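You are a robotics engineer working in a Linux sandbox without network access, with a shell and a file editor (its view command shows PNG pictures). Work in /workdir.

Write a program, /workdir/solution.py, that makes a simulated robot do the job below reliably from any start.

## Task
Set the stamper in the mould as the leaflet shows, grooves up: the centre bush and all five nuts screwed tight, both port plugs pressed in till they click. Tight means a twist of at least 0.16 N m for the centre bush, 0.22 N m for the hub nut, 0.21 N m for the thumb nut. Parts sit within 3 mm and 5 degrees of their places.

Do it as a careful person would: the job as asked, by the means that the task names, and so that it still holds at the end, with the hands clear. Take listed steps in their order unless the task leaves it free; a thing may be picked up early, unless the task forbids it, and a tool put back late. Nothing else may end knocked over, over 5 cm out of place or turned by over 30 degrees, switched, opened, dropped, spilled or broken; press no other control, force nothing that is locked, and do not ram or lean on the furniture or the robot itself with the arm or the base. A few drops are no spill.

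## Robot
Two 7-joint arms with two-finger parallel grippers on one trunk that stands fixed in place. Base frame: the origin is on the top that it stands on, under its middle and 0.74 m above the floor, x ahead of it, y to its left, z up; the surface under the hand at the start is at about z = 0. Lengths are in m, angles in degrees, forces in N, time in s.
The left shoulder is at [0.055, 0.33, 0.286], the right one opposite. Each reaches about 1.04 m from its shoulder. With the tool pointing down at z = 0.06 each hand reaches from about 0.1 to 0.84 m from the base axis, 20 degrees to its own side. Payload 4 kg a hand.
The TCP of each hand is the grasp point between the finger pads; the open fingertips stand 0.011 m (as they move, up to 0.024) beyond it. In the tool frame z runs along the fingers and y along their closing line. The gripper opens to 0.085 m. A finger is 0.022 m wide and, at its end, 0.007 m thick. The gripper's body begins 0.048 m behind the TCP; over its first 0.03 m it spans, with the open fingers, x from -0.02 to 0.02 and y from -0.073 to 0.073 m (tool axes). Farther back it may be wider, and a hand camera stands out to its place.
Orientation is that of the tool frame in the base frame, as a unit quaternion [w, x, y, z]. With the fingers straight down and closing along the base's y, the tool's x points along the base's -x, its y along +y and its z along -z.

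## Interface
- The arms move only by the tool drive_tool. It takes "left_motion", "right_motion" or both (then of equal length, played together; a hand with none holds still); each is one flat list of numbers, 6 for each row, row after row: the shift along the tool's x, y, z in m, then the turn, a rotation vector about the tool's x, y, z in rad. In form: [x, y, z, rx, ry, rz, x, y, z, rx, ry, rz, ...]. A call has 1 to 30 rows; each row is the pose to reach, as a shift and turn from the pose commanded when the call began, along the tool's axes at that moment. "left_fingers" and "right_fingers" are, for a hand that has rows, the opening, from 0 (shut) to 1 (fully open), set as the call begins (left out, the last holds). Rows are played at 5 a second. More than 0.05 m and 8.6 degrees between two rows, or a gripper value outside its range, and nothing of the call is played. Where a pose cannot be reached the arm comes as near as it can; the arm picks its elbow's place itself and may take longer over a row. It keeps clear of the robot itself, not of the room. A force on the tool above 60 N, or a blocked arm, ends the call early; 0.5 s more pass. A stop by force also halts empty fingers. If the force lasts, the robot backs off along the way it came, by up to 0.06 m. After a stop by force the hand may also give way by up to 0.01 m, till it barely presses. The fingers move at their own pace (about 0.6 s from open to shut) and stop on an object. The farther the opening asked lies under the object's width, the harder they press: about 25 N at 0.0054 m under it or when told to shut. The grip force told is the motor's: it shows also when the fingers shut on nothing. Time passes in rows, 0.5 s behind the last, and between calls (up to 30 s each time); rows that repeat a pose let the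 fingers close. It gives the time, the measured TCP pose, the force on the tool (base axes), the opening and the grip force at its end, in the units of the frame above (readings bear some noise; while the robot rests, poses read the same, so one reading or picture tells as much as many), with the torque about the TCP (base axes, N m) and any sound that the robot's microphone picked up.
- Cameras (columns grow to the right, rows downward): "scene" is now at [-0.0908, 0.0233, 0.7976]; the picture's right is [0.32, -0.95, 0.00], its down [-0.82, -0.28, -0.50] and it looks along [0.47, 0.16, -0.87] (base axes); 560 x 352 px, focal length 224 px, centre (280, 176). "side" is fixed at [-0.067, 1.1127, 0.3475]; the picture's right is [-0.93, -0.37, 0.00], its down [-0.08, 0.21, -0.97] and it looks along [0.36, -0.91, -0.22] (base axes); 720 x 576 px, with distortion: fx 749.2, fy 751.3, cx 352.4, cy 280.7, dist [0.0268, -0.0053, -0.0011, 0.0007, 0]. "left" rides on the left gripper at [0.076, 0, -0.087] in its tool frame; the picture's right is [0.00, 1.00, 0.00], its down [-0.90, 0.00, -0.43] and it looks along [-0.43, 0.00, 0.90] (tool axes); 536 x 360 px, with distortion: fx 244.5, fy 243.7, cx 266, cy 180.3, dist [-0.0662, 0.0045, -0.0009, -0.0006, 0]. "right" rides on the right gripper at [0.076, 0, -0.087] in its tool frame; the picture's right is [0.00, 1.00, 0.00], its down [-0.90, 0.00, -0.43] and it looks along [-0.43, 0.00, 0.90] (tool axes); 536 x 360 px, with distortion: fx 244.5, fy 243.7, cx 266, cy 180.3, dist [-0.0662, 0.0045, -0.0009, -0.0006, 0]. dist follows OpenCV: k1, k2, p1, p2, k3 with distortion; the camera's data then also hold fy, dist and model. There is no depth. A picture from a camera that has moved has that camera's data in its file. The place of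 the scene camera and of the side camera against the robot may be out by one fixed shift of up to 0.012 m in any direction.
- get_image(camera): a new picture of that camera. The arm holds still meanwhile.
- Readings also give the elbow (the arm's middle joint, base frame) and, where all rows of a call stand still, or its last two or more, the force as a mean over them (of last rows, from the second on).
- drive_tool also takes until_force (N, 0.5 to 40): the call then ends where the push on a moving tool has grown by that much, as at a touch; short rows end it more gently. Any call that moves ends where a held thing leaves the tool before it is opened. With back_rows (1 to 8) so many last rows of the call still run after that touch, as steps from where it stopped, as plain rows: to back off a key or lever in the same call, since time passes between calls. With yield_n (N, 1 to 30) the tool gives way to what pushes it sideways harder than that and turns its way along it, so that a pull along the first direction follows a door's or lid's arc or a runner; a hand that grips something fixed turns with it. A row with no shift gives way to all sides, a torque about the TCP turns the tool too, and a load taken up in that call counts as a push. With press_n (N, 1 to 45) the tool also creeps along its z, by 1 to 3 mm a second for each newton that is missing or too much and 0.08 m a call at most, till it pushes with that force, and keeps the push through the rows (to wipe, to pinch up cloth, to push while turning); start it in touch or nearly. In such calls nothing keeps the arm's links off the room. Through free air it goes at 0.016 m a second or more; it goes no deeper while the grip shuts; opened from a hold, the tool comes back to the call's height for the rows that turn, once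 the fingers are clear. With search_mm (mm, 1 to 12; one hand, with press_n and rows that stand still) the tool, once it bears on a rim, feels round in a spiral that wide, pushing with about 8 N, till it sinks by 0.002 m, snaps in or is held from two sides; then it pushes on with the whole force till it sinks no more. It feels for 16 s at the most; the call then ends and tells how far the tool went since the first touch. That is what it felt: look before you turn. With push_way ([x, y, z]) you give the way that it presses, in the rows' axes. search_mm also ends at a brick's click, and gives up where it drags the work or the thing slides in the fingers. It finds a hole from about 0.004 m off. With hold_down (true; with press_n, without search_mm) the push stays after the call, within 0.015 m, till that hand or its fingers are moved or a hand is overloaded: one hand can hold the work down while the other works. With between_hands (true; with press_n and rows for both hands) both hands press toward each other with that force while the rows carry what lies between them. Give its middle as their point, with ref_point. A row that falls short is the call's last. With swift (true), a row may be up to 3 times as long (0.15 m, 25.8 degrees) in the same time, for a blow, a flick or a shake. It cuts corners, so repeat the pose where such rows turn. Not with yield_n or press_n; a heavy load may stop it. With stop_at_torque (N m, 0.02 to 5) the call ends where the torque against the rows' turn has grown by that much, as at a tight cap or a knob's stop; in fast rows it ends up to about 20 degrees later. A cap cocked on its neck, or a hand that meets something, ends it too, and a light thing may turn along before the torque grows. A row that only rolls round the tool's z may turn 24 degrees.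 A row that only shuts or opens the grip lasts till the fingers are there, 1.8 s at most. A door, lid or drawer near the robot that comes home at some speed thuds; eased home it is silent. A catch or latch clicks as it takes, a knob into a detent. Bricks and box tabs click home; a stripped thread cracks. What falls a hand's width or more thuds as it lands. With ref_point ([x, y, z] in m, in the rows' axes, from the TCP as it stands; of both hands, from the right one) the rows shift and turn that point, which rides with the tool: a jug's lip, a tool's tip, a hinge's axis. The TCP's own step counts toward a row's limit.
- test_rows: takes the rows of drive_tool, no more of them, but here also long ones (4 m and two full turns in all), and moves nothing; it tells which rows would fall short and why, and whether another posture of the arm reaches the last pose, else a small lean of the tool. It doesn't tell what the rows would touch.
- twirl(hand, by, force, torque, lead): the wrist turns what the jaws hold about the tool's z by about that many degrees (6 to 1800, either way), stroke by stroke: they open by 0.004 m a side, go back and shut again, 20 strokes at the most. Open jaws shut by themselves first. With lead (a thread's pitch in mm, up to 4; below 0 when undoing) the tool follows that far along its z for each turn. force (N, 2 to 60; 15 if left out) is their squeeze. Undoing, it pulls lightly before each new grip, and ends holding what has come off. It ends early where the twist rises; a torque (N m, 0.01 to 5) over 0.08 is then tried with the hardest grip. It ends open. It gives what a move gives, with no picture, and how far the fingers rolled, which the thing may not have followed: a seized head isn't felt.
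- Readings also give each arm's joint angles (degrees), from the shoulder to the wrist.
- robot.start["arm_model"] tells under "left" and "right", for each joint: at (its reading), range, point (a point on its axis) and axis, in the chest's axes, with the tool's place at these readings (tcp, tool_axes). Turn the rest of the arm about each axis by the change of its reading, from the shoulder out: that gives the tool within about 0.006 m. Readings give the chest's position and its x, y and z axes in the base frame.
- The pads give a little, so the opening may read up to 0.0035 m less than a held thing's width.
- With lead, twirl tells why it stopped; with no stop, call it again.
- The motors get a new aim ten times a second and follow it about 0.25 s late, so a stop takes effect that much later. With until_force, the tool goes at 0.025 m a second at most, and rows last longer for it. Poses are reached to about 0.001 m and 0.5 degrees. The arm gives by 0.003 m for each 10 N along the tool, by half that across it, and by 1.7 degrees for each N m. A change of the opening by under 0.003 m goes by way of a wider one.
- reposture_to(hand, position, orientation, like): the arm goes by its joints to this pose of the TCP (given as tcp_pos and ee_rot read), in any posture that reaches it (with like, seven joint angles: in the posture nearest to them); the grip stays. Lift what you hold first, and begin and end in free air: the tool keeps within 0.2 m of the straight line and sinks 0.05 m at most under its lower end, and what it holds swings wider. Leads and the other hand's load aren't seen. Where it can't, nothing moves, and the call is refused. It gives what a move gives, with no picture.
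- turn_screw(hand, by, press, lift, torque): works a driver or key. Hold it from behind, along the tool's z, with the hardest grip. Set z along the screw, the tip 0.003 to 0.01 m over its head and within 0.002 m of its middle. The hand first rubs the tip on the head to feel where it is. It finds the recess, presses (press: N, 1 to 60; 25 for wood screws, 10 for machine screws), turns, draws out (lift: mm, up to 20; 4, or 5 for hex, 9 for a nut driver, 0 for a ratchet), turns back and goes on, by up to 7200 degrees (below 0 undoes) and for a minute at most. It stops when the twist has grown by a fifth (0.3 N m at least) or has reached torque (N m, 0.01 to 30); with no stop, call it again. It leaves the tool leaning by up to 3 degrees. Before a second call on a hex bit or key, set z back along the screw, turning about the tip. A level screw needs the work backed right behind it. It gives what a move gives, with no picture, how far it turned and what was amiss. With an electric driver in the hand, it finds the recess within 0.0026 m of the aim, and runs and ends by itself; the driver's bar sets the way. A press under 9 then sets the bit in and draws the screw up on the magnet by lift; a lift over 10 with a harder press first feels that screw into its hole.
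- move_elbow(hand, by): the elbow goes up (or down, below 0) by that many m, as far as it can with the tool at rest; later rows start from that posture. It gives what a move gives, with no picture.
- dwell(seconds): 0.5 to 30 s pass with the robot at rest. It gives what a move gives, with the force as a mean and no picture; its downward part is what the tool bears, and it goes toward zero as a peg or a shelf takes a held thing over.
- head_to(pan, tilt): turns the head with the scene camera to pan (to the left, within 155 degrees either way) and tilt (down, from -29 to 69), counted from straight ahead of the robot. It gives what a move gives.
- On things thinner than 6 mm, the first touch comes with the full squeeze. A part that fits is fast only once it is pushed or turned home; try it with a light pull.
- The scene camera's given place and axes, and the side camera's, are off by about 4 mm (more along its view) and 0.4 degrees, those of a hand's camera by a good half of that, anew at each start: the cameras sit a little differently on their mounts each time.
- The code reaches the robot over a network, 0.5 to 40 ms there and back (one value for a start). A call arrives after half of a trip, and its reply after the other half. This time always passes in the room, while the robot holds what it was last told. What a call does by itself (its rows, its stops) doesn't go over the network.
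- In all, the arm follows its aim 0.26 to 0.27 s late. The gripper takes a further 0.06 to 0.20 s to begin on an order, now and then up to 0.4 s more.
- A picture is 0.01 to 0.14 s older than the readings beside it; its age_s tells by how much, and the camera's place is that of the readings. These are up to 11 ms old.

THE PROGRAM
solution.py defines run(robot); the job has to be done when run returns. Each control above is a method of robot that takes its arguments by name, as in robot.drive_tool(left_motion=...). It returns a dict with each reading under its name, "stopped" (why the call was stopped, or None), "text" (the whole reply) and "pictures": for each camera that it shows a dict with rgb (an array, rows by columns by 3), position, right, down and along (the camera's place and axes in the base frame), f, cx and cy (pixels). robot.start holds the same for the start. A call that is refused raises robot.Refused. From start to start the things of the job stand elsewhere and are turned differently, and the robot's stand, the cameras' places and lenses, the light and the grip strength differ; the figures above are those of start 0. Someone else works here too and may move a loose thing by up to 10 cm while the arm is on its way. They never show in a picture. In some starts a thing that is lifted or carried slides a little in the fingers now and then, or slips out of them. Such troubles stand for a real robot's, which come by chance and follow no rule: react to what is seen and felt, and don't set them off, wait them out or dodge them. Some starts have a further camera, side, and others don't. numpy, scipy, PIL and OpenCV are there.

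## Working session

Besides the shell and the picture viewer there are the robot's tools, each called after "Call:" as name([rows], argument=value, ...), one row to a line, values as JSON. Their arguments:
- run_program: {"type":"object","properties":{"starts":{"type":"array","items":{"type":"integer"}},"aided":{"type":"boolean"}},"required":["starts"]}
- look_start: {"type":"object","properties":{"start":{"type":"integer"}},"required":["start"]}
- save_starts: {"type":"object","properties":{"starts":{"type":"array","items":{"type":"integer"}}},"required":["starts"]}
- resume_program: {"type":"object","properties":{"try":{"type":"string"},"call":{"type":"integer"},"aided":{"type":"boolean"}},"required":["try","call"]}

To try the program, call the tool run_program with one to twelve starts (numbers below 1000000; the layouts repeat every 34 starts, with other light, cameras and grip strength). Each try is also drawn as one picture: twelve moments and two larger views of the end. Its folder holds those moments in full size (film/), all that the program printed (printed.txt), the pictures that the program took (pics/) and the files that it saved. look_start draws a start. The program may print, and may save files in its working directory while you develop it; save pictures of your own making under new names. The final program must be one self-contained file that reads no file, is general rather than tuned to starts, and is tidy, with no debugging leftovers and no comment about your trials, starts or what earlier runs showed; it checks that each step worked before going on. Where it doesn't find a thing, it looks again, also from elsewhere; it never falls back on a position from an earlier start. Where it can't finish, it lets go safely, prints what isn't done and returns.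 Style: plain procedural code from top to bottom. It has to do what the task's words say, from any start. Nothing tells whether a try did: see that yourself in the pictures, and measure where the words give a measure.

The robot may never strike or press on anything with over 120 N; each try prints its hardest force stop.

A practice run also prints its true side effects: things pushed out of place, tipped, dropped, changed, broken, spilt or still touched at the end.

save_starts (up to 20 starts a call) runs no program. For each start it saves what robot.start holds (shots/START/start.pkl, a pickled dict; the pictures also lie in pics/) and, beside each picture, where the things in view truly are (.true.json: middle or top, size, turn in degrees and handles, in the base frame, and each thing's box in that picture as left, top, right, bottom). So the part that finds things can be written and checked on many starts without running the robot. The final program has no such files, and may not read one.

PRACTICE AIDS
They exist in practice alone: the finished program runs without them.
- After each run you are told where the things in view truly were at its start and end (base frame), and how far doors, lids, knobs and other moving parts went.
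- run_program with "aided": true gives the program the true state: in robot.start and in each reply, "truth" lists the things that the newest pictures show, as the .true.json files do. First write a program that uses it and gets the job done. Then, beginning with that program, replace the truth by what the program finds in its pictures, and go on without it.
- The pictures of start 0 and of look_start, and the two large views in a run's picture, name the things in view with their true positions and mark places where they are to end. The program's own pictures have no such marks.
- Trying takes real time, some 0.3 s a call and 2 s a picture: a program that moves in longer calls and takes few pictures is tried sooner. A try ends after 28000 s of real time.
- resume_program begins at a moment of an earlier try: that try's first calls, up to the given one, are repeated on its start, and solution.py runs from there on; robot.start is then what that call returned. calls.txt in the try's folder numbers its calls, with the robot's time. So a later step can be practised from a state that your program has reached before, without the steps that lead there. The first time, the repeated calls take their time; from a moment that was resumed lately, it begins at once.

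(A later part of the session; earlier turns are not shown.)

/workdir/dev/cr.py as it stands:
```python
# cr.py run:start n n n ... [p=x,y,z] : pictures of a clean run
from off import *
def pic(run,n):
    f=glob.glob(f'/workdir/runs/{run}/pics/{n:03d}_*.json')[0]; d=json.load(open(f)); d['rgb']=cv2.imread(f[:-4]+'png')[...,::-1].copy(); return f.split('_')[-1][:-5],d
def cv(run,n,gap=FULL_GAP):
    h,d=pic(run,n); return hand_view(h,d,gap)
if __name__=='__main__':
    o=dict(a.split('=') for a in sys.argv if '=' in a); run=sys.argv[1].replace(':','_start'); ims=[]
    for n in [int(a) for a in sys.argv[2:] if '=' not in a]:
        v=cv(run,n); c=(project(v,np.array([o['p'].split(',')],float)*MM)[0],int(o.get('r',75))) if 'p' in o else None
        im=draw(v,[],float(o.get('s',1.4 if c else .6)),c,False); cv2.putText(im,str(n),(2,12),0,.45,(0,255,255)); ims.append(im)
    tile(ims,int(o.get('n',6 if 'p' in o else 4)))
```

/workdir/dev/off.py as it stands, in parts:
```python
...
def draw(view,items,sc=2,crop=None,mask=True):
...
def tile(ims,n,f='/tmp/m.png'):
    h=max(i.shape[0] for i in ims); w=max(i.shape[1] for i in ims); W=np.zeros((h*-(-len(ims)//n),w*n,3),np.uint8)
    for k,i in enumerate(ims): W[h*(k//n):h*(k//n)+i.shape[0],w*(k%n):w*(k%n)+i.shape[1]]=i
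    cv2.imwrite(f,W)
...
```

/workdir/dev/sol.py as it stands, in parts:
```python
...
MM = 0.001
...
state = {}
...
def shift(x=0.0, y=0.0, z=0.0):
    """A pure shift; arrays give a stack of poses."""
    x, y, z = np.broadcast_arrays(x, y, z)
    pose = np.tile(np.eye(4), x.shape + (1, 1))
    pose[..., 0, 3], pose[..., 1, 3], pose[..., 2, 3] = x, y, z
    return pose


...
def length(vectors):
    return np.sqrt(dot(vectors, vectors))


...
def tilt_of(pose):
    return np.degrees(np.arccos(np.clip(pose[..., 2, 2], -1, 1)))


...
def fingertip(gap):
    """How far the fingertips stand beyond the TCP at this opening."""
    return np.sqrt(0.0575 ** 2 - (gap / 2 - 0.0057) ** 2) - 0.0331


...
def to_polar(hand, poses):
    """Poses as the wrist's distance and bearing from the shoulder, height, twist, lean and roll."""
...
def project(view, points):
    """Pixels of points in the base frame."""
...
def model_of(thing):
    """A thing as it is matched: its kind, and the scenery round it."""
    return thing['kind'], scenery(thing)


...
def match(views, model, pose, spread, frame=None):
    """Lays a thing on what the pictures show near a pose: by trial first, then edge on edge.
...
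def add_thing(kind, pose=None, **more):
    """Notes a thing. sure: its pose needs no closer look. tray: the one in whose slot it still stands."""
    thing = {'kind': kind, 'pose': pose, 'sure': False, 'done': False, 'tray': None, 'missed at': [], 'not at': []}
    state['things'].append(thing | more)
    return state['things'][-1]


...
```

View /workdir/runs/031_start138/film.png

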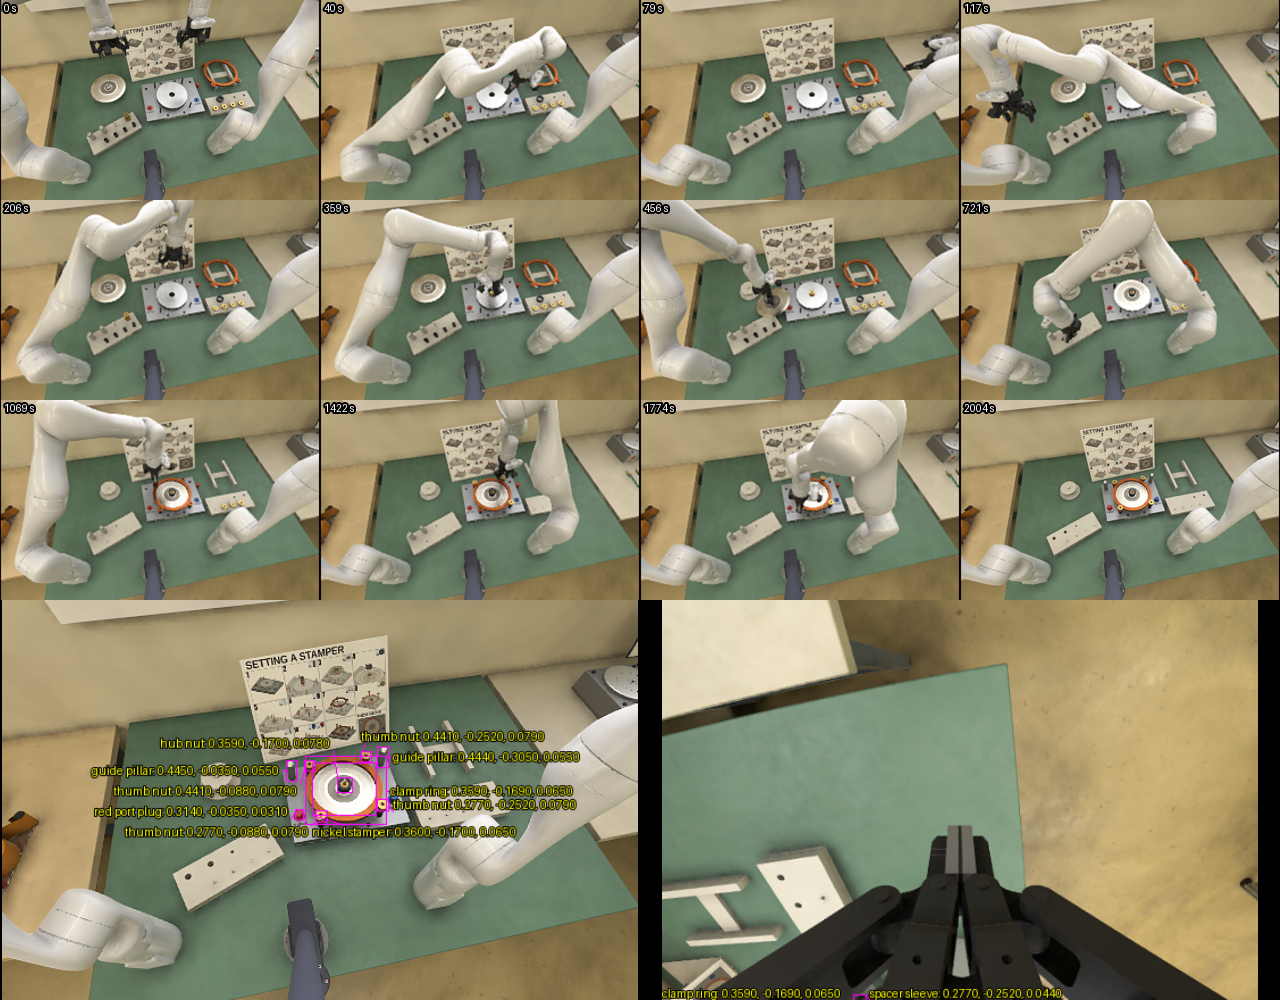

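```bash
cd /workdir/dev; cat > blue.py <<'E'
# blue.py run start:mx,my ... : last picture of the blue plug, with its measured foot height
from cr import *
ims=[]
for a in sys.argv[2:]:
    s,m=a.split(':'); run=f'{sys.argv[1]}_start{s}'; m=np.array(m.split(','),float); p=np.r_[m+[-45,-135],44]*MM
    N=sorted(int(f.split('/')[-1].split('_')[0]) for f in glob.glob(f'/workdir/runs/{run}/pics/*.json'))
    got=0
    for n in N[::-1]:
        v=cv(run,n,0.0)
        if length(v['tool'][:3,3]-p)<.09:
            im=draw(v,[],1.,(project(v,p[None])[0],75),False); cv2.putText(im,f'{s} #{n} tip z {1e3*(v["tool"][2,3]-fingertip(0)):.1f}',(2,12),0,.38,(0,255,255)); ims.append(im); break
    F=cv2.imread(sorted(glob.glob(f'/workdir/runs/{run}/film/*'))[-1]); hsv=cv2.cvtColor(F,cv2.COLOR_BGR2HSV); k=(abs(hsv[...,0].astype(int)-11)<4)&(hsv[...,1]>150)&(hsv[...,2]>120); k[:,:120]=0;k[:,520:]=0; c=np.median(np.argwhere(k),0)
    ims.append(cv2.getRectSubPix(F,(150,150),(float(c[1]),float(c[0]))))
tile(ims,8)
E
python3 blue.py 031 134:309,30 135:359,-170 136:359,230 137:359,30 138:359,-170 139:359,-270 140:359,-270 141:359,80 142:359,230 143:359,230; cd ..; for s in 136 138 140; do dev/P 031:$s 0 900 | tr ' ' '\n' | awk 'NR>22' | tr '\n' ' ' | cut -c1-4200; echo; done
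```

```text
80l(506,504,247) 84l(126,529,235) 87l(163,750,234) 90l(419,720,215) 94l(131,774,234) 97l(133,776,234) 100l(192,432,130) 105l(192,430,114) 108l(363,229,128) 114l(360,230,140) 120l(360,230,86) 125l(359,230,92) 137l(357,230,106) 141l(437,539,109) 145l(436,536,102) 149l(359,228,129) 154l(361,229,121) 157l(296,-84,88) 162l(298,-80,81) 165l(360,231,121) 170l(359,230,139) 176l(359,230,96) 181l(360,230,100) 192l(349,230,109) 196l(211,517,131) 203l(210,519,179) 217l(361,230,128) 221l(150,454,107) 225l(147,452,94) 228l(447,315,132) 234l(445,312,110) 237l(157,505,106) 241l(156,501,93) 244l(280,149,134) 250l(282,151,108) 253l(168,549,107) 257l(168,550,93) 261l(444,145,130) 266l(445,147,105) 270l(179,596,107) 274l(178,598,94) 277l(281,309,133) 282l(280,309,109) 285l(525,-19,86) 290l(522,-15,81) 293l(439,310,129) 298l(437,309,122) 301l(239,-5,92) 305l(242,-6,81) 308l(443,309,122) 314l(442,312,144) 320l(442,312,98) 325l(441,312,98) 330l(442,312,101) 341l(439,310,111) 345l(243,-53,91) 349l(242,-55,83) 352l(278,145,122) 357l(278,147,145) 363l(277,148,99) 368l(278,148,99) 373l(278,148,99) 384l(274,148,111) 388l(245,-107,91) 392l(244,-105,83) 395l(256,-96,85) 400l(255,-96,173) 403l(275,-22,154) 405l(276,-21,152) 408l(310,-193,177) 411l(219,15,186) 414l(242,-104,108) 417l(242,-104,108) 420l(245,-93,107) 424l(245,-92,118) 427l(242,-104,92) 431l(241,-105,85) 434l(442,147,124) 439l(443,148,144) 445l(442,148,97) 450l(442,148,100) 454l(442,148,99) 465l(437,149,111) 469l(244,-157,89) 474l(245,-158,83) 478l(282,311,125) 483l(282,312,145) 492r(278,312,100) 497r(278,312,98) 501r(278,312,101) 511r(273,312,111) 514l(-13,743,250) 521l(235,636,148) 525l(236,635,109) 528l(448,365,111) 533l(447,364,147) 536l(223,572,147) 540l(222,576,109) 544l(443,97,110) 549l(444,94,146) 552l(443,96,121) 555l(445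,92,121) 559l(449,95,121) 562l(448,95,160) 565l(439,98,101) 570l(438,98,84) 574l(435,84,116) 579l(436,84,149) 582l(436,84,155) 585l(445,93,126) 588l(445,97,124) 591l(436,91,124) 594l(436,91,159) 597l(436,83,100) 601l(438,85,81) 606l(457,111,110) 609l(457,105,110) 612l(458,106,162) 615l(477,103,106) 618l(432,86,99) 622l(431,85,85) 627l(448,108,118) 631l(446,111,83) 634l(444,111,144) 637l(445,112,174) 640l(328,-233,98) 643l(327,-234,98) 646l(326,-238,98) 649l(384,-245,72) 653l(386,-244,57) 657l(603,-196,40) 660l(601,-197,38) 663l(602,-197,38) 666l(601,-197,37) 669l(360,-224,38) 677l(382,-229,83) 680l(376,-230,82) 683l(382,-221,83) 686l(383,-221,98) 689l(356,-222,72) 693l(355,-223,58) 697l(325,376,83) 702l(326,374,105) 709l(316,364,72) 713l(161,8,87) 716l(163,10,88) 719l(164,9,99) 722l(176,-44,113) 725l(165,11,83) 729l(166,9,73) 732l(315,91,82) 737l(316,91,104) 745l(315,94,71) 

78r(128,-15,235) 81r(109,32,234) 85r(434,214,234) 88r(192,184,215) 90r(192,184,215) 94r(232,331,217) 97l(-13,744,264) 105l(379,436,215) 109l(378,436,255) 112l(273,86,131) 117l(273,87,115) 119l(272,86,121) 121l(272,86,121) 124l(358,-171,129) 130l(358,-170,134) 133l(358,-171,131) 137l(356,-171,131) 140l(357,-159,129) 143l(354,-171,202) 146l(283,-147,180) 150l(441,-184,187) 153l(419,-222,187) 156l(319,-13,165) 160l(390,-316,219) 163l(261,-326,221) 166l(194,-238,210) 169l(351,-312,215) 173l(376,35,229) 176l(588,-133,292) 179l(172,28,197) 182l(172,27,196) 185l(277,88,128) 188l(272,87,128) 191l(274,87,129) 195l(275,87,155) 198l(275,86,131) 202l(274,88,114) 206l(358,-171,129) 211l(357,-169,140) 217l(359,-170,87) 222l(358,-170,90) 233l(354,-170,106) 237l(483,180,109) 242l(484,179,101) 245l(377,52,144) 250l(375,57,168) 253l(373,52,168) 255l(374,52,167) 258l(459,-4,177) 262l(400,79,184) 265l(382,13,182) 268l(333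,52,183) 270l(332,51,183) 273l(376,56,104) 278l(375,55,83) 281l(360,-171,132) 286l(359,-170,122) 288r(-12,-745,249) 295r(290,-436,89) 299r(292,-437,82) 302r(360,-170,122) 307r(361,-170,140) 313r(358,-170,97) 318r(358,-170,98) 329r(347,-171,109) 333r(245,152,130) 350r(359,-170,127) 354r(227,58,108) 358r(227,58,91) 361r(441,-90,131) 367r(441,-89,110) 370r(208,106,107) 374r(209,106,93) 377r(278,-251,131) 382r(279,-251,111) 385r(192,152,107) 390r(191,151,93) 393r(304,73,101) 398r(301,73,170) 401r(228,58,146) 404r(229,-4,168) 407r(394,142,161) 410r(238,-28,158) 413r(260,111,112) 416r(255,110,111) 419r(258,113,111) 423r(259,110,108) 427r(259,110,93) 430r(443,-251,130) 435r(441,-253,110) 438r(171,198,108) 442r(170,196,93) 445r(276,-87,129) 451r(274,-87,109) 454r(403,-589,88) 458r(402,-590,79) 462r(435,-246,129) 467r(437,-246,121) 470l(-13,743,265) 477l(240,-386,91) 481l(238,-385,83) 484l(239,-385,120) 487l(438,-88,125) 492l(437,-87,143) 498l(441,-88,98) 503l(441,-89,98) 507l(440,-89,101) 518l(436,-88,111) 522l(240,-435,91) 526l(240,-433,84) 529l(274,-249,126) 534l(275,-248,144) 540l(276,-253,98) 545l(276,-253,99) 549l(277,-253,101) 560l(272,-252,111) 567r(239,-488,90) 571r(242,-489,84) 574r(441,-251,124) 578r(445,-252,106) 581r(444,-253,139) 587r(440,-252,98) 591r(440,-252,98) 596r(440,-252,99) 606r(436,-252,111) 610r(241,-537,91) 614r(242,-538,83) 618r(277,-88,123) 623r(278,-89,145) 629r(275,-89,99) 633r(276,-88,100) 638r(276,-89,99) 649r(272,-88,111) 653r(200,263,148) 657r(201,263,110) 660r(444,-35,112) 665r(443,-35,149) 668r(224,208,148) 672r(223,207,110) 676r(443,-305,111) 679r(445,-304,112) 683r(445,-308,112) 688r(332,226,124) 692r(336,224,128) 699r(439,-309,95) 702r(439,-308,154) 705r(411,-346,88) 708r(414,-343,87) 712r(401,-332,126) 715r(413,-345,83) 719r(414,-345,71) 722r(314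,-35,82) 726r(313,-35,56) 729r(313,-35,98) 736r(314,-35,72) 740r(175,-493,86) 743r(193,-480,83) 746r(156,-502,83) 750r(173,-490,84) 754r(172,-491,74) 757r(316,-309,84) 761r(315,-307,61) 764r(315,-308,101) 771r(313,-306,72) 

75r(134,-52,234) 79r(334,103,216) 82r(133,109,234) 85r(441,152,236) 89r(264,282,233) 92r(262,303,233) 96r(234,11,130) 101r(233,11,113) 104r(359,-268,128) 110r(359,-268,89) 113r(360,-268,136) 119r(359,-269,87) 124r(359,-270,90) 136r(356,-269,106) 140r(420,44,105) 144r(420,44,100) 148r(360,-270,130) 153r(359,-269,122) 156r(275,-605,90) 161r(273,-604,80) 164r(362,-267,121) 169r(363,-268,139) 175r(360,-269,98) 180r(359,-269,99) 191r(348,-268,109) 195r(214,60,131) 213r(361,-268,127) 217r(186,-29,107) 221r(185,-29,93) 224r(298,-61,109) 229r(294,-62,167) 232r(298,-62,168) 235r(302,21,166) 239r(238,-37,110) 242r(242,-36,111) 244r(243,-36,110) 247r(237,-32,111) 250r(239,-34,108) 254r(241,-36,94) 258r(443,-188,129) 263r(444,-186,110) 266r(175,20,107) 270r(176,20,96) 273r(279,-349,132) 278r(279,-351,66) 281r(280,-351,109) 284r(160,67,106) 288r(162,67,91) 292r(399,-127,114) 297r(394,-125,181) 300r(397,-127,182) 303r(408,-235,163) 306r(310,-234,215) 310r(295,-192,218) 313r(350,-19,78) 316r(354,-25,78) 319r(354,-25,106) 322r(357,-21,78) 325r(360,-8,68) 329r(362,-8,58) 334r(447,-368,126) 339r(448,-369,110) 342r(448,-368,150) 345r(152,118,105) 349r(151,117,92) 353r(277,-188,130) 358r(279,-187,110) 361r(518,-691,90) 365r(521,-692,83) 368r(520,-692,118) 373r(443,-620,160) 376r(365,-614,140) 379r(411,-688,166) 382r(534,-627,159) 386r(474,-612,185) 389r(423,-664,186) 391r(423,-663,186) 394r(366,-606,176) 397r(515,-694,87) 401r(516,-694,80) 405r(437,-191,127) 411r(437,-191,121) 414r(209,-497,94) 418r(209,-497,85) 421r(444,-187,124) 426r(445,-188,145) 432r(441,-187,99) 437r(441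,-187,98) 441r(441,-187,100) 453r(438,-186,111) 457r(438,-186,161) 460r(210,-545,90) 464r(212,-546,84) 467r(280,-351,124) 471r(279,-352,107) 474r(279,-351,144) 477l(-11,744,263) 487l(277,-351,98) 492l(277,-351,99) 496l(277,-352,100) 507l(273,-351,111) 514r(217,-594,92) 518r(216,-595,83) 521r(442,-351,123) 525r(441,-351,104) 528r(441,-351,144) 534r(442,-351,98) 538r(442,-352,100) 543r(441,-351,100) 554r(437,-351,111) 558r(221,-645,92) 562r(221,-646,82) 566r(278,-187,124) 571r(278,-187,144) 574r(279,-187,168) 580r(277,-187,99) 584r(277,-186,98) 589r(277,-187,99) 596r(278,-187,169) 603r(274,-186,111) 607r(185,178,147) 611r(186,176,108) 614r(186,177,203) 617r(443,-135,110) 622r(446,-134,148) 625r(200,120,148) 629r(200,119,110) 633r(444,-404,111) 638r(446,-405,149) 641r(446,-405,174) 644r(217,-305,84) 648r(210,-255,112) 651r(223,-352,114) 654l(-12,743,264) 660l(199,-307,86) 664l(197,-305,72) 668l(315,-135,83) 673l(315,-136,103) 676l(315,-136,155) 683l(314,-135,72) 687l(172,-450,75) 693r(150,-497,84) 696r(167,-477,85) 699r(164,-486,162) 702r(149,-497,163) 705r(230,-542,170) 708r(250,-455,159) 712r(187,-424,85) 715r(168,-436,86) 718r(215,-387,112) 721r(164,-430,84) 725r(164,-430,57) 730r(403,172,44) 735r(319,179,138) 738r(392,183,160) 741r(242,78,137) 744r(492,127,159) 747r(444,140,82) 750r(447,137,83) 753r(436,137,82) 756r(448,137,71) 760r(448,139,56) 763r(319,252,39) 770r(322,250,79) 774r(317,251,79) 777r(323,242,79) 780r(338,235,71) 784r(340,235,56) 787r(340,236,75) 792r(325,-413,85) 795r(325,-412,168) 798r(324,-413,83) 802r(326,-414,62) 805r(327,-415,103) 812r(314,-403,71) 
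```

View /tmp/m.png

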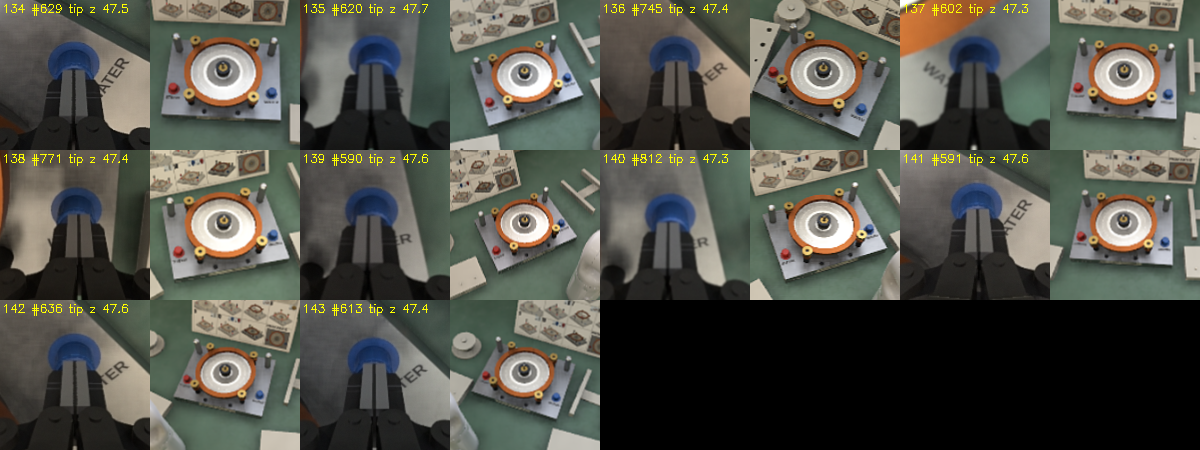

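```bash
cd /workdir/dev; python3 cr.py 031:136 544 549 552 555 559 562 565 570 574 579 582 585 588 591 594 597 601 606 609 612 615 618 622 627 631 634 637 p=444,95,60 r=100 s=0.9 n=7; awk '$1>=500 && $1<=600 {printf "%s:%s:%s ", $1,$2,substr($4,1,5)}' ../runs/031_start136/calls.txt
```

```text
500:1605.2:drive 501:1607.9:drive 502:1609.8:drive 503:1611.5:drive 504:1611.5:get_i 505:1611.7:test_ 506:1612.8:drive 507:1612.8:get_i 508:1613.0:test_ 509:1617.0:drive 510:1617.0:get_i 511:1617.1:test_ 512:1620.8:drive 513:1624.6:drive 514:1624.6:get_i 515:1628.9:drive 516:1632.1:repos 517:1632.2:get_i 518:1632.3:test_ 519:1636.8:drive 520:1636.8:get_i 521:1639.9:drive 522:1641.0:drive 523:1642.7:drive 524:1642.7:get_i 525:1642.9:test_ 526:1647.8:drive 527:1652.7:drive 528:1652.7:get_i 529:1654.3:drive 530:1657.0:drive 531:1658.5:drive 532:1660.2:drive 533:1660.2:get_i 534:1661.1:drive 535:1664.1:repos 536:1664.1:get_i 537:1664.2:test_ 538:1666.5:drive 539:1666.5:get_i 540:1666.7:test_ 541:1670.6:drive 542:1670.6:get_i 543:1670.8:test_ 544:1674.2:drive 545:1674.2:get_i 546:1678.5:drive 547:1680.9:repos 548:1680.9:get_i 549:1681.0:test_ 550:1683.3:drive 551:1683.3:get_i 552:1686.4:drive 553:1687.6:drive 554:1689.7:drive 555:1689.7:get_i 556:1690.8:drive 557:1692.2:drive 558:1692.3:test_ 559:1694.8:drive 560:1694.8:get_i 561:1695.0:test_ 562:1700.5:drive 563:1700.5:get_i 564:1702.2:drive 565:1704.9:repos 566:1704.9:get_i 567:1705.0:test_ 568:1708.8:drive 569:1708.8:get_i 570:1712.9:test_ 571:1717.0:drive 572:1717.0:get_i 573:1720.1:drive 574:1721.0:drive 575:1722.8:drive 576:1722.8:get_i 577:1723.0:test_ 578:1727.3:drive 579:1731.4:drive 580:1731.4:get_i 581:1733.0:drive 582:1734.8:drive 583:1753.1:drive 584:1753.1:get_i 585:1754.9:drive 586:1756.6:drive 587:1756.6:get_i 588:1757.9:drive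 589:1760.8:repos 590:1760.8:get_i 591:1760.9:test_ 592:1763.8:drive 593:1763.8:get_i 594:1764.0:test_ 595:1767.9:drive 596:1767.9:get_i 597:1768.1:test_ 598:1771.6:drive 599:1771.6:get_i 600:1779.6:test_ 
```

View /tmp/m.png

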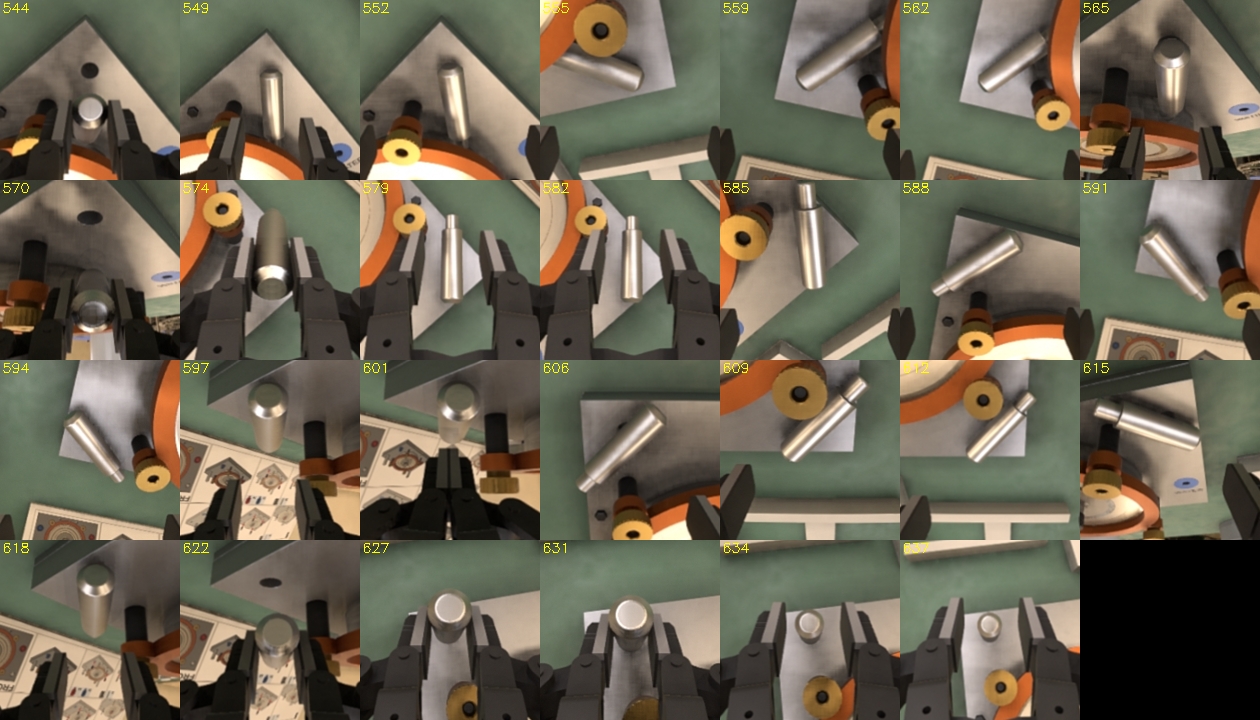

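```bash
cd /workdir; awk '$1>=478 && $1<=504 {printf "%s:%.1f:%s ", $1,$2-p,substr($4,1,5)} {p=$2}' runs/031_start136/calls.txt; echo; python3 - <<'E'
import glob,re,collections
C=collections.Counter()
for f in sorted(glob.glob('/workdir/runs/0[23][0679]_start*/log.txt')):
    L=open(f).read().split('\n'); kind=''
    for i,l in enumerate(L):
        if '=====' in l: kind=l.split('=====')[1].split('(')[0].strip()
        if 'let_go' in l and i+1<len(L) and 'put -> True' in L[i+1]:
            t='TOUCH' in L[i-1] or 'sank' in L[i-1] or 'stopped' in L[i-1]
            C[kind,t]+=1
            if not t and C[kind,t]<4: print(f[14:26],kind,L[i-1][:110],'|',l[:120])
print(sorted(C.items()))
E
cd dev; cat > t19.py <<'E'
from cr import *
state['mould']['pose']=shift(.359,.23)
ims=[]
for n in (570,574):
    v=cv('031_start136',n,.022); T=v['tool']; print(n,to_polar('left',T))
    ims.append(draw(v,[('pillar',shift(.444,.095,.0422))] if n==574 else [],1.1,None,False))
tile(ims,2)
E
python3 t19.py
```

```text
478:1.2:drive 479:1.7:drive 480:0.0:get_i 481:0.1:test_ 482:5.4:drive 483:0.0:get_i 484:1.6:drive 485:2.7:drive 486:1.3:drive 487:1.8:drive 488:0.0:get_i 489:0.4:test_ 490:2.5:drive 491:0.0:get_i 492:4.0:drive 493:1.1:drive 494:1.8:drive 495:0.0:get_i 496:0.1:test_ 497:5.0:drive 498:4.9:drive 499:0.0:get_i 500:1.6:drive 501:2.7:drive 502:1.9:drive 503:1.7:drive 504:0.0:get_i 
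020_start15/ bush  165  267   measure_grip #101 0.89 c=[ 359.6 -171.4   99.3] tilt 0/1 err=[-0.4 -0.4  0.3] d=[ 0.3 -0.  -0.7] 0 |  169  271 let_go foot=33.3 p=[ 358.4 -171.5   90.3] F=[-0.8  1.4  2.6] M=[ 2.  0. -1.] gap=22.9 g=22.0
020_start15/ pin  464  602   measure_grip #203 0.57 c=[ 357.  -172.3  137.4] tilt 6/0 err=[-3.  -1.3  2.4] d=[-3.  0. -2.] 5.5d |  470  610 let_go foot=37.6 p=[ 357.8 -169.9  112.1] F=[-0.5  0.4 -0.7] M=[ 1. -1. -3.] gap=7.1 g=21.5
020_start15/ sleeve  642  829   measure_grip #315 0.82 c=[ 179.7 -148.8   28.1] tilt 0/180 err=[-0.3  0.2  0.1] d=[0.  0.  0.2] 0. |  645  832 let_go foot=-0.2 p=[ 159.3 -149.7   30.9] F=[0.  0.9 4.8] M=[  5. -10.  -2.] gap=16.9 g=21.9
020_start15/ sleeve  680  869   measure_grip #344 0.83 c=[ 440.5 -250.6  110.9] tilt 0/180 err=[-1.5  0.4 -0.1] d=[-0.2 -0.   0.3] |  686  876 let_go foot=27.5 p=[ 440.6 -251.5   64.1] F=[-0.6  1.1  3.4] M=[ 6. 10. -1.] gap=16.9 g=21.5
020_start15/ sleeve  745  935   measure_grip #392 0.91 c=[275.4 -86.  110.3] tilt 0/1 err=[-0.6 -0.   0.3] d=[-0.2  0.   0.3] 0.0d |  752  943 let_go foot=28.6 p=[277.9 -89.4  66.4] F=[-0.8  0.7  4.4] M=[8. 4. 2.] gap=16.9 g=21.7
020_start2/l pin  466  619   measure_grip #193 0.44 c=[ 354.4 -171.3  134.3] tilt 9/0 err=[-3.6 -1.3  0.3] d=[-4.  -0.  -0.7] 9 |  472  630 let_go foot=38.4 p=[ 358.8 -169.2  111.9] F=[ 0.   1.  -1.1] M=[-4. -2.  3.] gap=7.2 g=39.4
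020_start2/l pillar  899 1144   measure_grip #389 0.54 c=[442.3 -33.   87.2] tilt 1/0 err=[-0.7  1.  -0.8] d=[-0.5  0.   1. ] 0.6d |  904 1148 let_go foot=9.1 p=[444.2 -33.6  81. ] F=[-2.8  0.3  2.1] M=[-1. 13.  0.] gap=21.6 g=39.5
020_start20/ pin  448  594   measure_grip #189 0.58 c=[354.3 231.3 133.9] tilt 9/0 err=[-4.7  1.3  0.9] d=[-4.  0. -0.] 9.1deg |  454  601 let_go foot=37.4 p=[358.5 230.5 112.8] F=[ 0.7 -1.5 -1.3] M=[-9. -3. -1.] gap=7.0 g=30.5
020_start20/ pillar  877 1120   measure_grip #384 0.37 c=[444.9 364.5  86.2] tilt 0/0 err=[-1.1 -0.5 -0.8] d=[-0.3 -0.   0.4] 0.3d |  881 1125 let_go foot=9.8 p=[443.8 365.5  81.1] F=[-1.6  0.2  2.8] M=[ 5.  7. -1.] gap=21.7 g=31.1
020_start20/ pillar  898 1142   measure_grip #399 0.36 c=[445.1  95.3  85.2] tilt 1/1 err=[-0.9  1.3 -0.8] d=[-0.3  0.   0.3] 0.4d |  903 1146 let_go foot=9.8 p=[443.8  95.4  79.9] F=[-3.4  0.7  1.7] M=[ 3. 12.  2.] gap=21.7 g=30.9
020_start5/l thumb nut  660  821    ! #335 the left went: [-0.0006, 0.0004, -0.0029] |  677  822 let_go foot=78.1 p=[442.5 162.2 106. ] F=[ 2.6 -1.6  8.8] M=[ 12. -10.   4.] gap=27.9 g=42.7
020_start9/l hub nut  302  452    ! #146 the left went: [-0.0001, -0.0002, -0.0013] |  320  452 let_go foot=73.8 p=[359.4 230.   98.2] F=[ 0.9  3.1 10.1] M=[ -4. -12.  -1.] gap=39.9 g=33.8
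026_start68/ red plug 1309 1439   measure_grip #766 0.61 c=[ 519.4 -229.8   22.5] tilt 89/89 err=[ 1.4  1.2 -0.5] d=[0.9 0.  1.8] 0. | 1312 1442 let_go foot=10.0 p=[ 504.9 -235.1   26.8] F=[-0.2  1.2  3.9] M=[ 3. -1.  3.] gap=21.6 g=38.9
026_start69/ hub nut  625  819   measure_grip #333 0.77 c=[361.5  28.7 102. ] tilt 1/0 err=[ 0.5 -0.3 -0. ] d=[-0.2 -0.   0.4] 0.4d |  629  823 let_go foot=75.6 p=[361.2  32.  103.9] F=[-1.8 -0.4  3.3] M=[-4.  9.  0.] gap=39.9 g=26.6
026_start70/ thumb nut  860 1011   measure_grip #482 0.89 c=[440.3 -87.6 103.8] tilt 1/1 err=[ 0.3 -0.6 -0.2] d=[-0.3 -0.  -0.2] 0.8d |  863 1014 let_go foot=79.0 p=[441.6 -88.4 106.3] F=[ 1.3 -0.2  4.6] M=[ 8.  5. -2.] gap=26.1 g=39.6
026_start70/ thumb nut 1016 1168    ! #584 the left went: [0.0007, 0.0003, -0.0011] | 1033 1169 let_go foot=79.9 p=[ 282.5 -238.   106. ] F=[-0.7 -2.8 -2.2] M=[ 0. -4. -1.] gap=26.0 g=40.0
026_start70/ red plug 1665 1762   measure_grip #989 0.67 c=[339.5 170.1  24.7] tilt 92/84 err=[-0.5 -0.9 -0.3] d=[-0.1  0.  -0.2] 2. | 1668 1764 let_go foot=10.7 p=[341.2 161.7  25.9] F=[-0.7 -1.   2.6] M=[-3.  2.  0.] gap=21.3 g=39.7
026_start71/ red plug 1789 1937   measure_grip #952 0.73 c=[579.2  91.1  25.8] tilt 90/90 err=[ 0.2  0.1 -0.2] d=[ 0.1 -0.  -0.3] 0. | 1792 1940 let_go foot=10.9 p=[566.5  85.9  26.3] F=[-1.4 -0.4  3.4] M=[-1.  4.  3.] gap=21.6 g=25.5
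026_start74/ ring 1598 1698   measure_grip #923 0.79 c=[360.9 227.5 104.1] tilt 4/0 err=[-0.1 -2.5 -7.9] d=[-1.3  0.6  8. ] 3.8d | 1603 1703 let_go foot=59.3 p=[437.1 151.   84.8] F=[0.1 2.1 2. ] M=[-25. -37.  19.] gap=41.2 g=40.8
026_start74/ blue plug 2108 2169   measure_grip #1281 0.74 c=[ 339.5 -210.8   22.8] tilt 94 d=[-0.6 -0.   1.1] 3.4deg | 2111 2172 let_go foot=9.9 p=[ 338.2 -212.3   26. ] F=[0.1 1.3 1.6] M=[-2. -4.  1.] gap=21.7 g=40.8
026_start77/ blue plug 1867 1944   measure_grip #1105 0.72 c=[ 457.1 -229.6   23.8] tilt 92 d=[-0.8  0.   0.6] 1.4deg | 1870 1947 let_go foot=10.6 p=[ 460.7 -230.4   26.5] F=[-0.5  0.7  2.7] M=[ 2.  3. -4.] gap=21.5 g=20.6
027_start78/ hub nut  495  733   measure_grip #283 0.81 c=[ 358.5 -171.   103.6] tilt 1/179 err=[-0.5 -0.   0.6] d=[0.1 0.  0. ] 0. |  499  736 let_go foot=75.6 p=[ 356.8 -168.4  102.4] F=[-1.6  2.5  3.4] M=[4. 4. 2.] gap=40.2 g=28.1
027_start81/ blue plug 1710 1632   measure_grip #1014 0.75 c=[479.   50.1  24.7] tilt 88 d=[-0.1 -0.   0.9] 1.7deg | 1714 1634 let_go foot=11.0 p=[473.7  55.5  27.7] F=[-0.8  0.7  5.1] M=[-7. -6.  2.] gap=22.0 g=27.6
027_start83/ bush  270  546    ! #169 the right went: [0.0, 0.0002, -0.0014] |  289  547 let_go foot=32.2 p=[ 344.4 -152.1   87.7] F=[-5.6 -1.3  6.1] M=[-17.   9. -10.] gap=21.2 g=25.9
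027_start86/ ring 1000 1134   measure_grip #565 0.78 c=[357.5  29.  109.1] tilt 1/1 err=[-0.5 -1.  -0.9] d=[-0.2 -0.   2.2] 1.4d | 1005 1138 let_go foot=57.7 p=[280.8 106.8  83.7] F=[-1.7 -0.2  0.5] M=[-6.  0.  0.] gap=41.0 g=22.8
027_start87/ bush  235  526   measure_grip #154 0.89 c=[356.8 -21.1  98.4] tilt 0/0 err=[-0.2 -1.1 -0.6] d=[-0.1  0.   0.2] 0.1d |  240  529 let_go foot=32.7 p=[359.1 -20.5  89.8] F=[0.2 0.2 2.4] M=[-2. -1. -1.] gap=22.5 g=23.3
027_start87/ ring  931 1076   measure_grip #527 0.79 c=[358.5 -22.  105.2] tilt 3/1 err=[-0.5 -2.  -5.8] d=[-0.6  0.7  7.1] 3.6d |  936 1080 let_go foot=58.2 p=[435.9 -98.8  83.3] F=[0.9 0.4 0.8] M=[-25. -39.   2.] gap=41.4 g=22.8
029_start116 stamper  315  594    ! #137 the left went: [0.0005, -0.0004, -0.0016] |  333  595 let_go foot=56.6 p=[ 359.8 -121.6   84.6] F=[-10.3   2.7   5.1] M=[10. -1. 11.] gap=34.8 g=42.2
029_start123 stamper  318  601    ! #147 the left went: [-0.0003, -0.0009, -0.0013] |  336  602 let_go foot=57.1 p=[ 359.6 -171.2   83.1] F=[-0.9  1.2  8.3] M=[ 17. -13.  14.] gap=34.6 g=39.6
[(('blue plug', False), 9), (('blue plug', True), 48), (('bush', False), 5), (('bush', True), 40), (('hub nut', False), 7), (('hub nut', True), 34), (('pillar', False), 28), (('pillar', True), 56), (('pin', False), 38), (('pin', True), 6), (('red plug', False), 10), (('red plug', True), 44), (('ring', False), 3), (('ring', True), 35), (('sleeve', False), 29), (('sleeve', True), 146), (('stamper', False), 2), (('stamper', True), 41), (('thumb nut', False), 43), (('thumb nut', True), 129)]
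570 [  0.64 -33.21   0.08  -3.94 -39.86  -0.09]
574 [  0.48 -62.5    0.12 112.32  49.88  -0.17]
```

View /tmp/m.png

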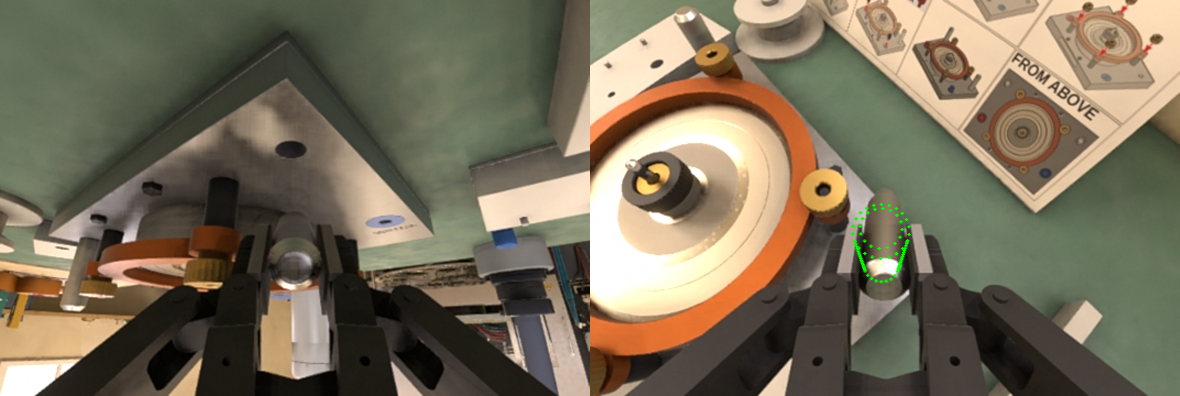

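```bash
cd /workdir/dev; cat eps.py; grep -n "measure_grip" -A8 h_base.py | head -50; grep -n "pickle" -B8 -A3 h_base.py | tail -30; cat > t19.py <<'E'
from cr import *
state['mould']['pose']=shift(.359,.23)
v=cv('031_start136',574,.022); part=add_thing('pillar'); ims=[]
for sl,tip in ((2,6),(2,14),(4,20),(5,25)):
    P,s=match([v],model_of(part),shift(.444,.095,.0411),(1.2,0,sl,0,tip,0),v['tool']@shift(z=.012)); print(sl,tip,s,tilt_of(P),P[:3,3]*1000)
    ims.append(draw(v,[('pillar',P)],2,((266,215),70),False))
tile(ims,4)
E
python3 t19.py
```

```text
# seek episodes from logged runs: (run, kind, 'scan'|'examine', files, centre, radius)
from off import *
import re,os
def episodes(prefixes,kinds=None):
    for run in sorted(sum([glob.glob('/workdir/runs/'+a+'*') for a in prefixes],[])):
        F={int(f[-8:-4]):f for f in glob.glob(run+'/v*.pkl')}; by={}
        def who(n):
            if n not in by: by[n]=pickle.load(open(F[n],'rb'))['by']
            return by[n]
        nv=0; st=0
        for l in open(run+'/log.txt'):
            if re.search(r' seek [a-z]',l): st=0
            m=re.search(r'scan -> (\d+)',l)
            if m: nv=int(m[1]); st+=1
            m=re.search(r'sweep_part -> (.*) #(\d+)',l)
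            if m and int(l.split()[0])>135:
                k,n=m[1],int(m[2]); w='scan' if nv else 'examine'
                if not kinds or k in kinds:
                    fs=[]
                    for i in sorted(F)[::-1]:
                        if i<=n and w in who(i): fs.append(F[i])
                        if len(fs)==(nv or 3): break
                    yield os.path.basename(run).replace('_start',':')+':%d'%n,k,w,fs[::-1],st
                nv=0
def load(k,fs):
    V=[lv(f) for f in fs]; part=next((t for t in state['things'] if t['kind']==k and not t.get('done')),None) or add_thing(k); part['pose']=None
    T=[t for t in V[-1]['d']['truth'] if t['name']==NAMES[k]]
    others=[middle_of(t) for t in state['things'] if t['kind']==k and t['pose'] is not None]
    T=[t for t in T if all(length(t['centre']-o)>.015 for o in others)]
    return V,part,T
def aim(V):
    # the point that the views of an examine look at
    A=np.zeros((3,3)); b=np.zeros(3)
    for v in V:
        d=rotated(v['tool'],np.array([-sin(23),0,cos(23)])); M=np.eye(3)-np.outer(d,d); A+=M; b+=M@v['pose'][:3,3]
    return np.linalg.solve(A,b)
if __name__=='__main__':
  o=dict(a.split('=') for a in sys.argv[1:] if '=' in a)
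  for j,(name,k,w,fs,st) in enumerate(e for e in episodes([a for a in sys.argv[1:] if '=' not in a],o['k'].replace('_',' ').split(',') if 'k' in o else None) if e[2].startswith(o.get('w',''))):
    if 'h' in o and j%2!=int(o['h']): continue
    if st>int(o.get('st',2)) and w=='scan' or not fs: continue
    V,part,T=load(k,fs); t=time.time()
    if w=='scan' and 'last seen' not in part: continue
    c=aim(V) if w=='examine' else part['last seen']; r=.04 if w=='examine' else (.13,.28,1.3,1.3)[st-1]
    near=min([length(x['centre'][:2]-c[:2]) for x in T]+[9])
    if st>int(o.get('st',2)) and w=='scan' or near>r and j//2%int(o.get('skip',1)): continue
    R=sweep_part(V,part,c,r)
    def e(P): return min([length(x['centre']-middle_of(dict(kind=k,pose=P))) for x in T]+[9])*1000
    print(name,k,w[:2],'IN ' if near<r else 'out',' '.join(('T%.2f'%s if e(P)<6 else 'n%.2f'%s if e(P)<30 else '%.2f'%s).replace('0.','.') for P,s in R[:int(o.get('n',5))]),'%.0fs'%(time.time()-t),flush=True)
1-
2-# ---- dev harness ----
3:import time, pickle, traceback
4-np.set_printoptions(precision=1,suppress=True,linewidth=200)
5-LOG=open('log.txt','w'); RD=open('rd.txt','w'); T0=time.time(); DEV={'n':0,'truth':None,'t':{}}
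6-def log(*a): print('%4d %4d'%(state.get('readings',{}).get('clock',0),time.time()-T0),*a,file=LOG,flush=True)
--
32-def true_near(kind,p):
33-    T=[t for t in DEV['truth'] or [] if t['name']==NAMES.get(kind)]
34-    return min(T,key=lambda t:length(np.array(t['centre'])-p)) if T else None
35-def tstr(kind,p):
36-    t=true_near(kind,p); return 'no truth' if t is None else f"T={np.array(t['centre'])*1000} yaw {t['yaw']} tilt {t['tilt']}"
37-_snap=snap
38-def snap(hand):
39-    v=_snap(hand); p={k:x for k,x in v['picture'].items() if k!='rgb'}
40:    pickle.dump(dict(hand=hand,picture=p,png=cv2.imencode('.png',v['picture']['rgb'][...,::-1])[1],err=state[hand]['camera error'],gap=float(reading(hand,'finger_gap')),truth=DEV['truth'],tag=DEV.get('tag'),things=[dict(t) for t in state['things']],load=state[hand]['load'],by=[f.name for f in traceback.extract_stack()[-6:-1]]),open('v%04d.pkl'%DEV['n'],'wb'))
41-    return v
2 6 0.3107780140122885 2.6894849422458407 [444.23  95.28  42.06]
2 14 0.2966358589324507 2.6759978636487887 [444.19  95.23  42.21]
4 20 0.45177993132095084 45.56177143272624 [472.52 128.9   66.84]
5 25 0.45280513960321334 45.17971325354033 [472.25 128.58  67.17]
```

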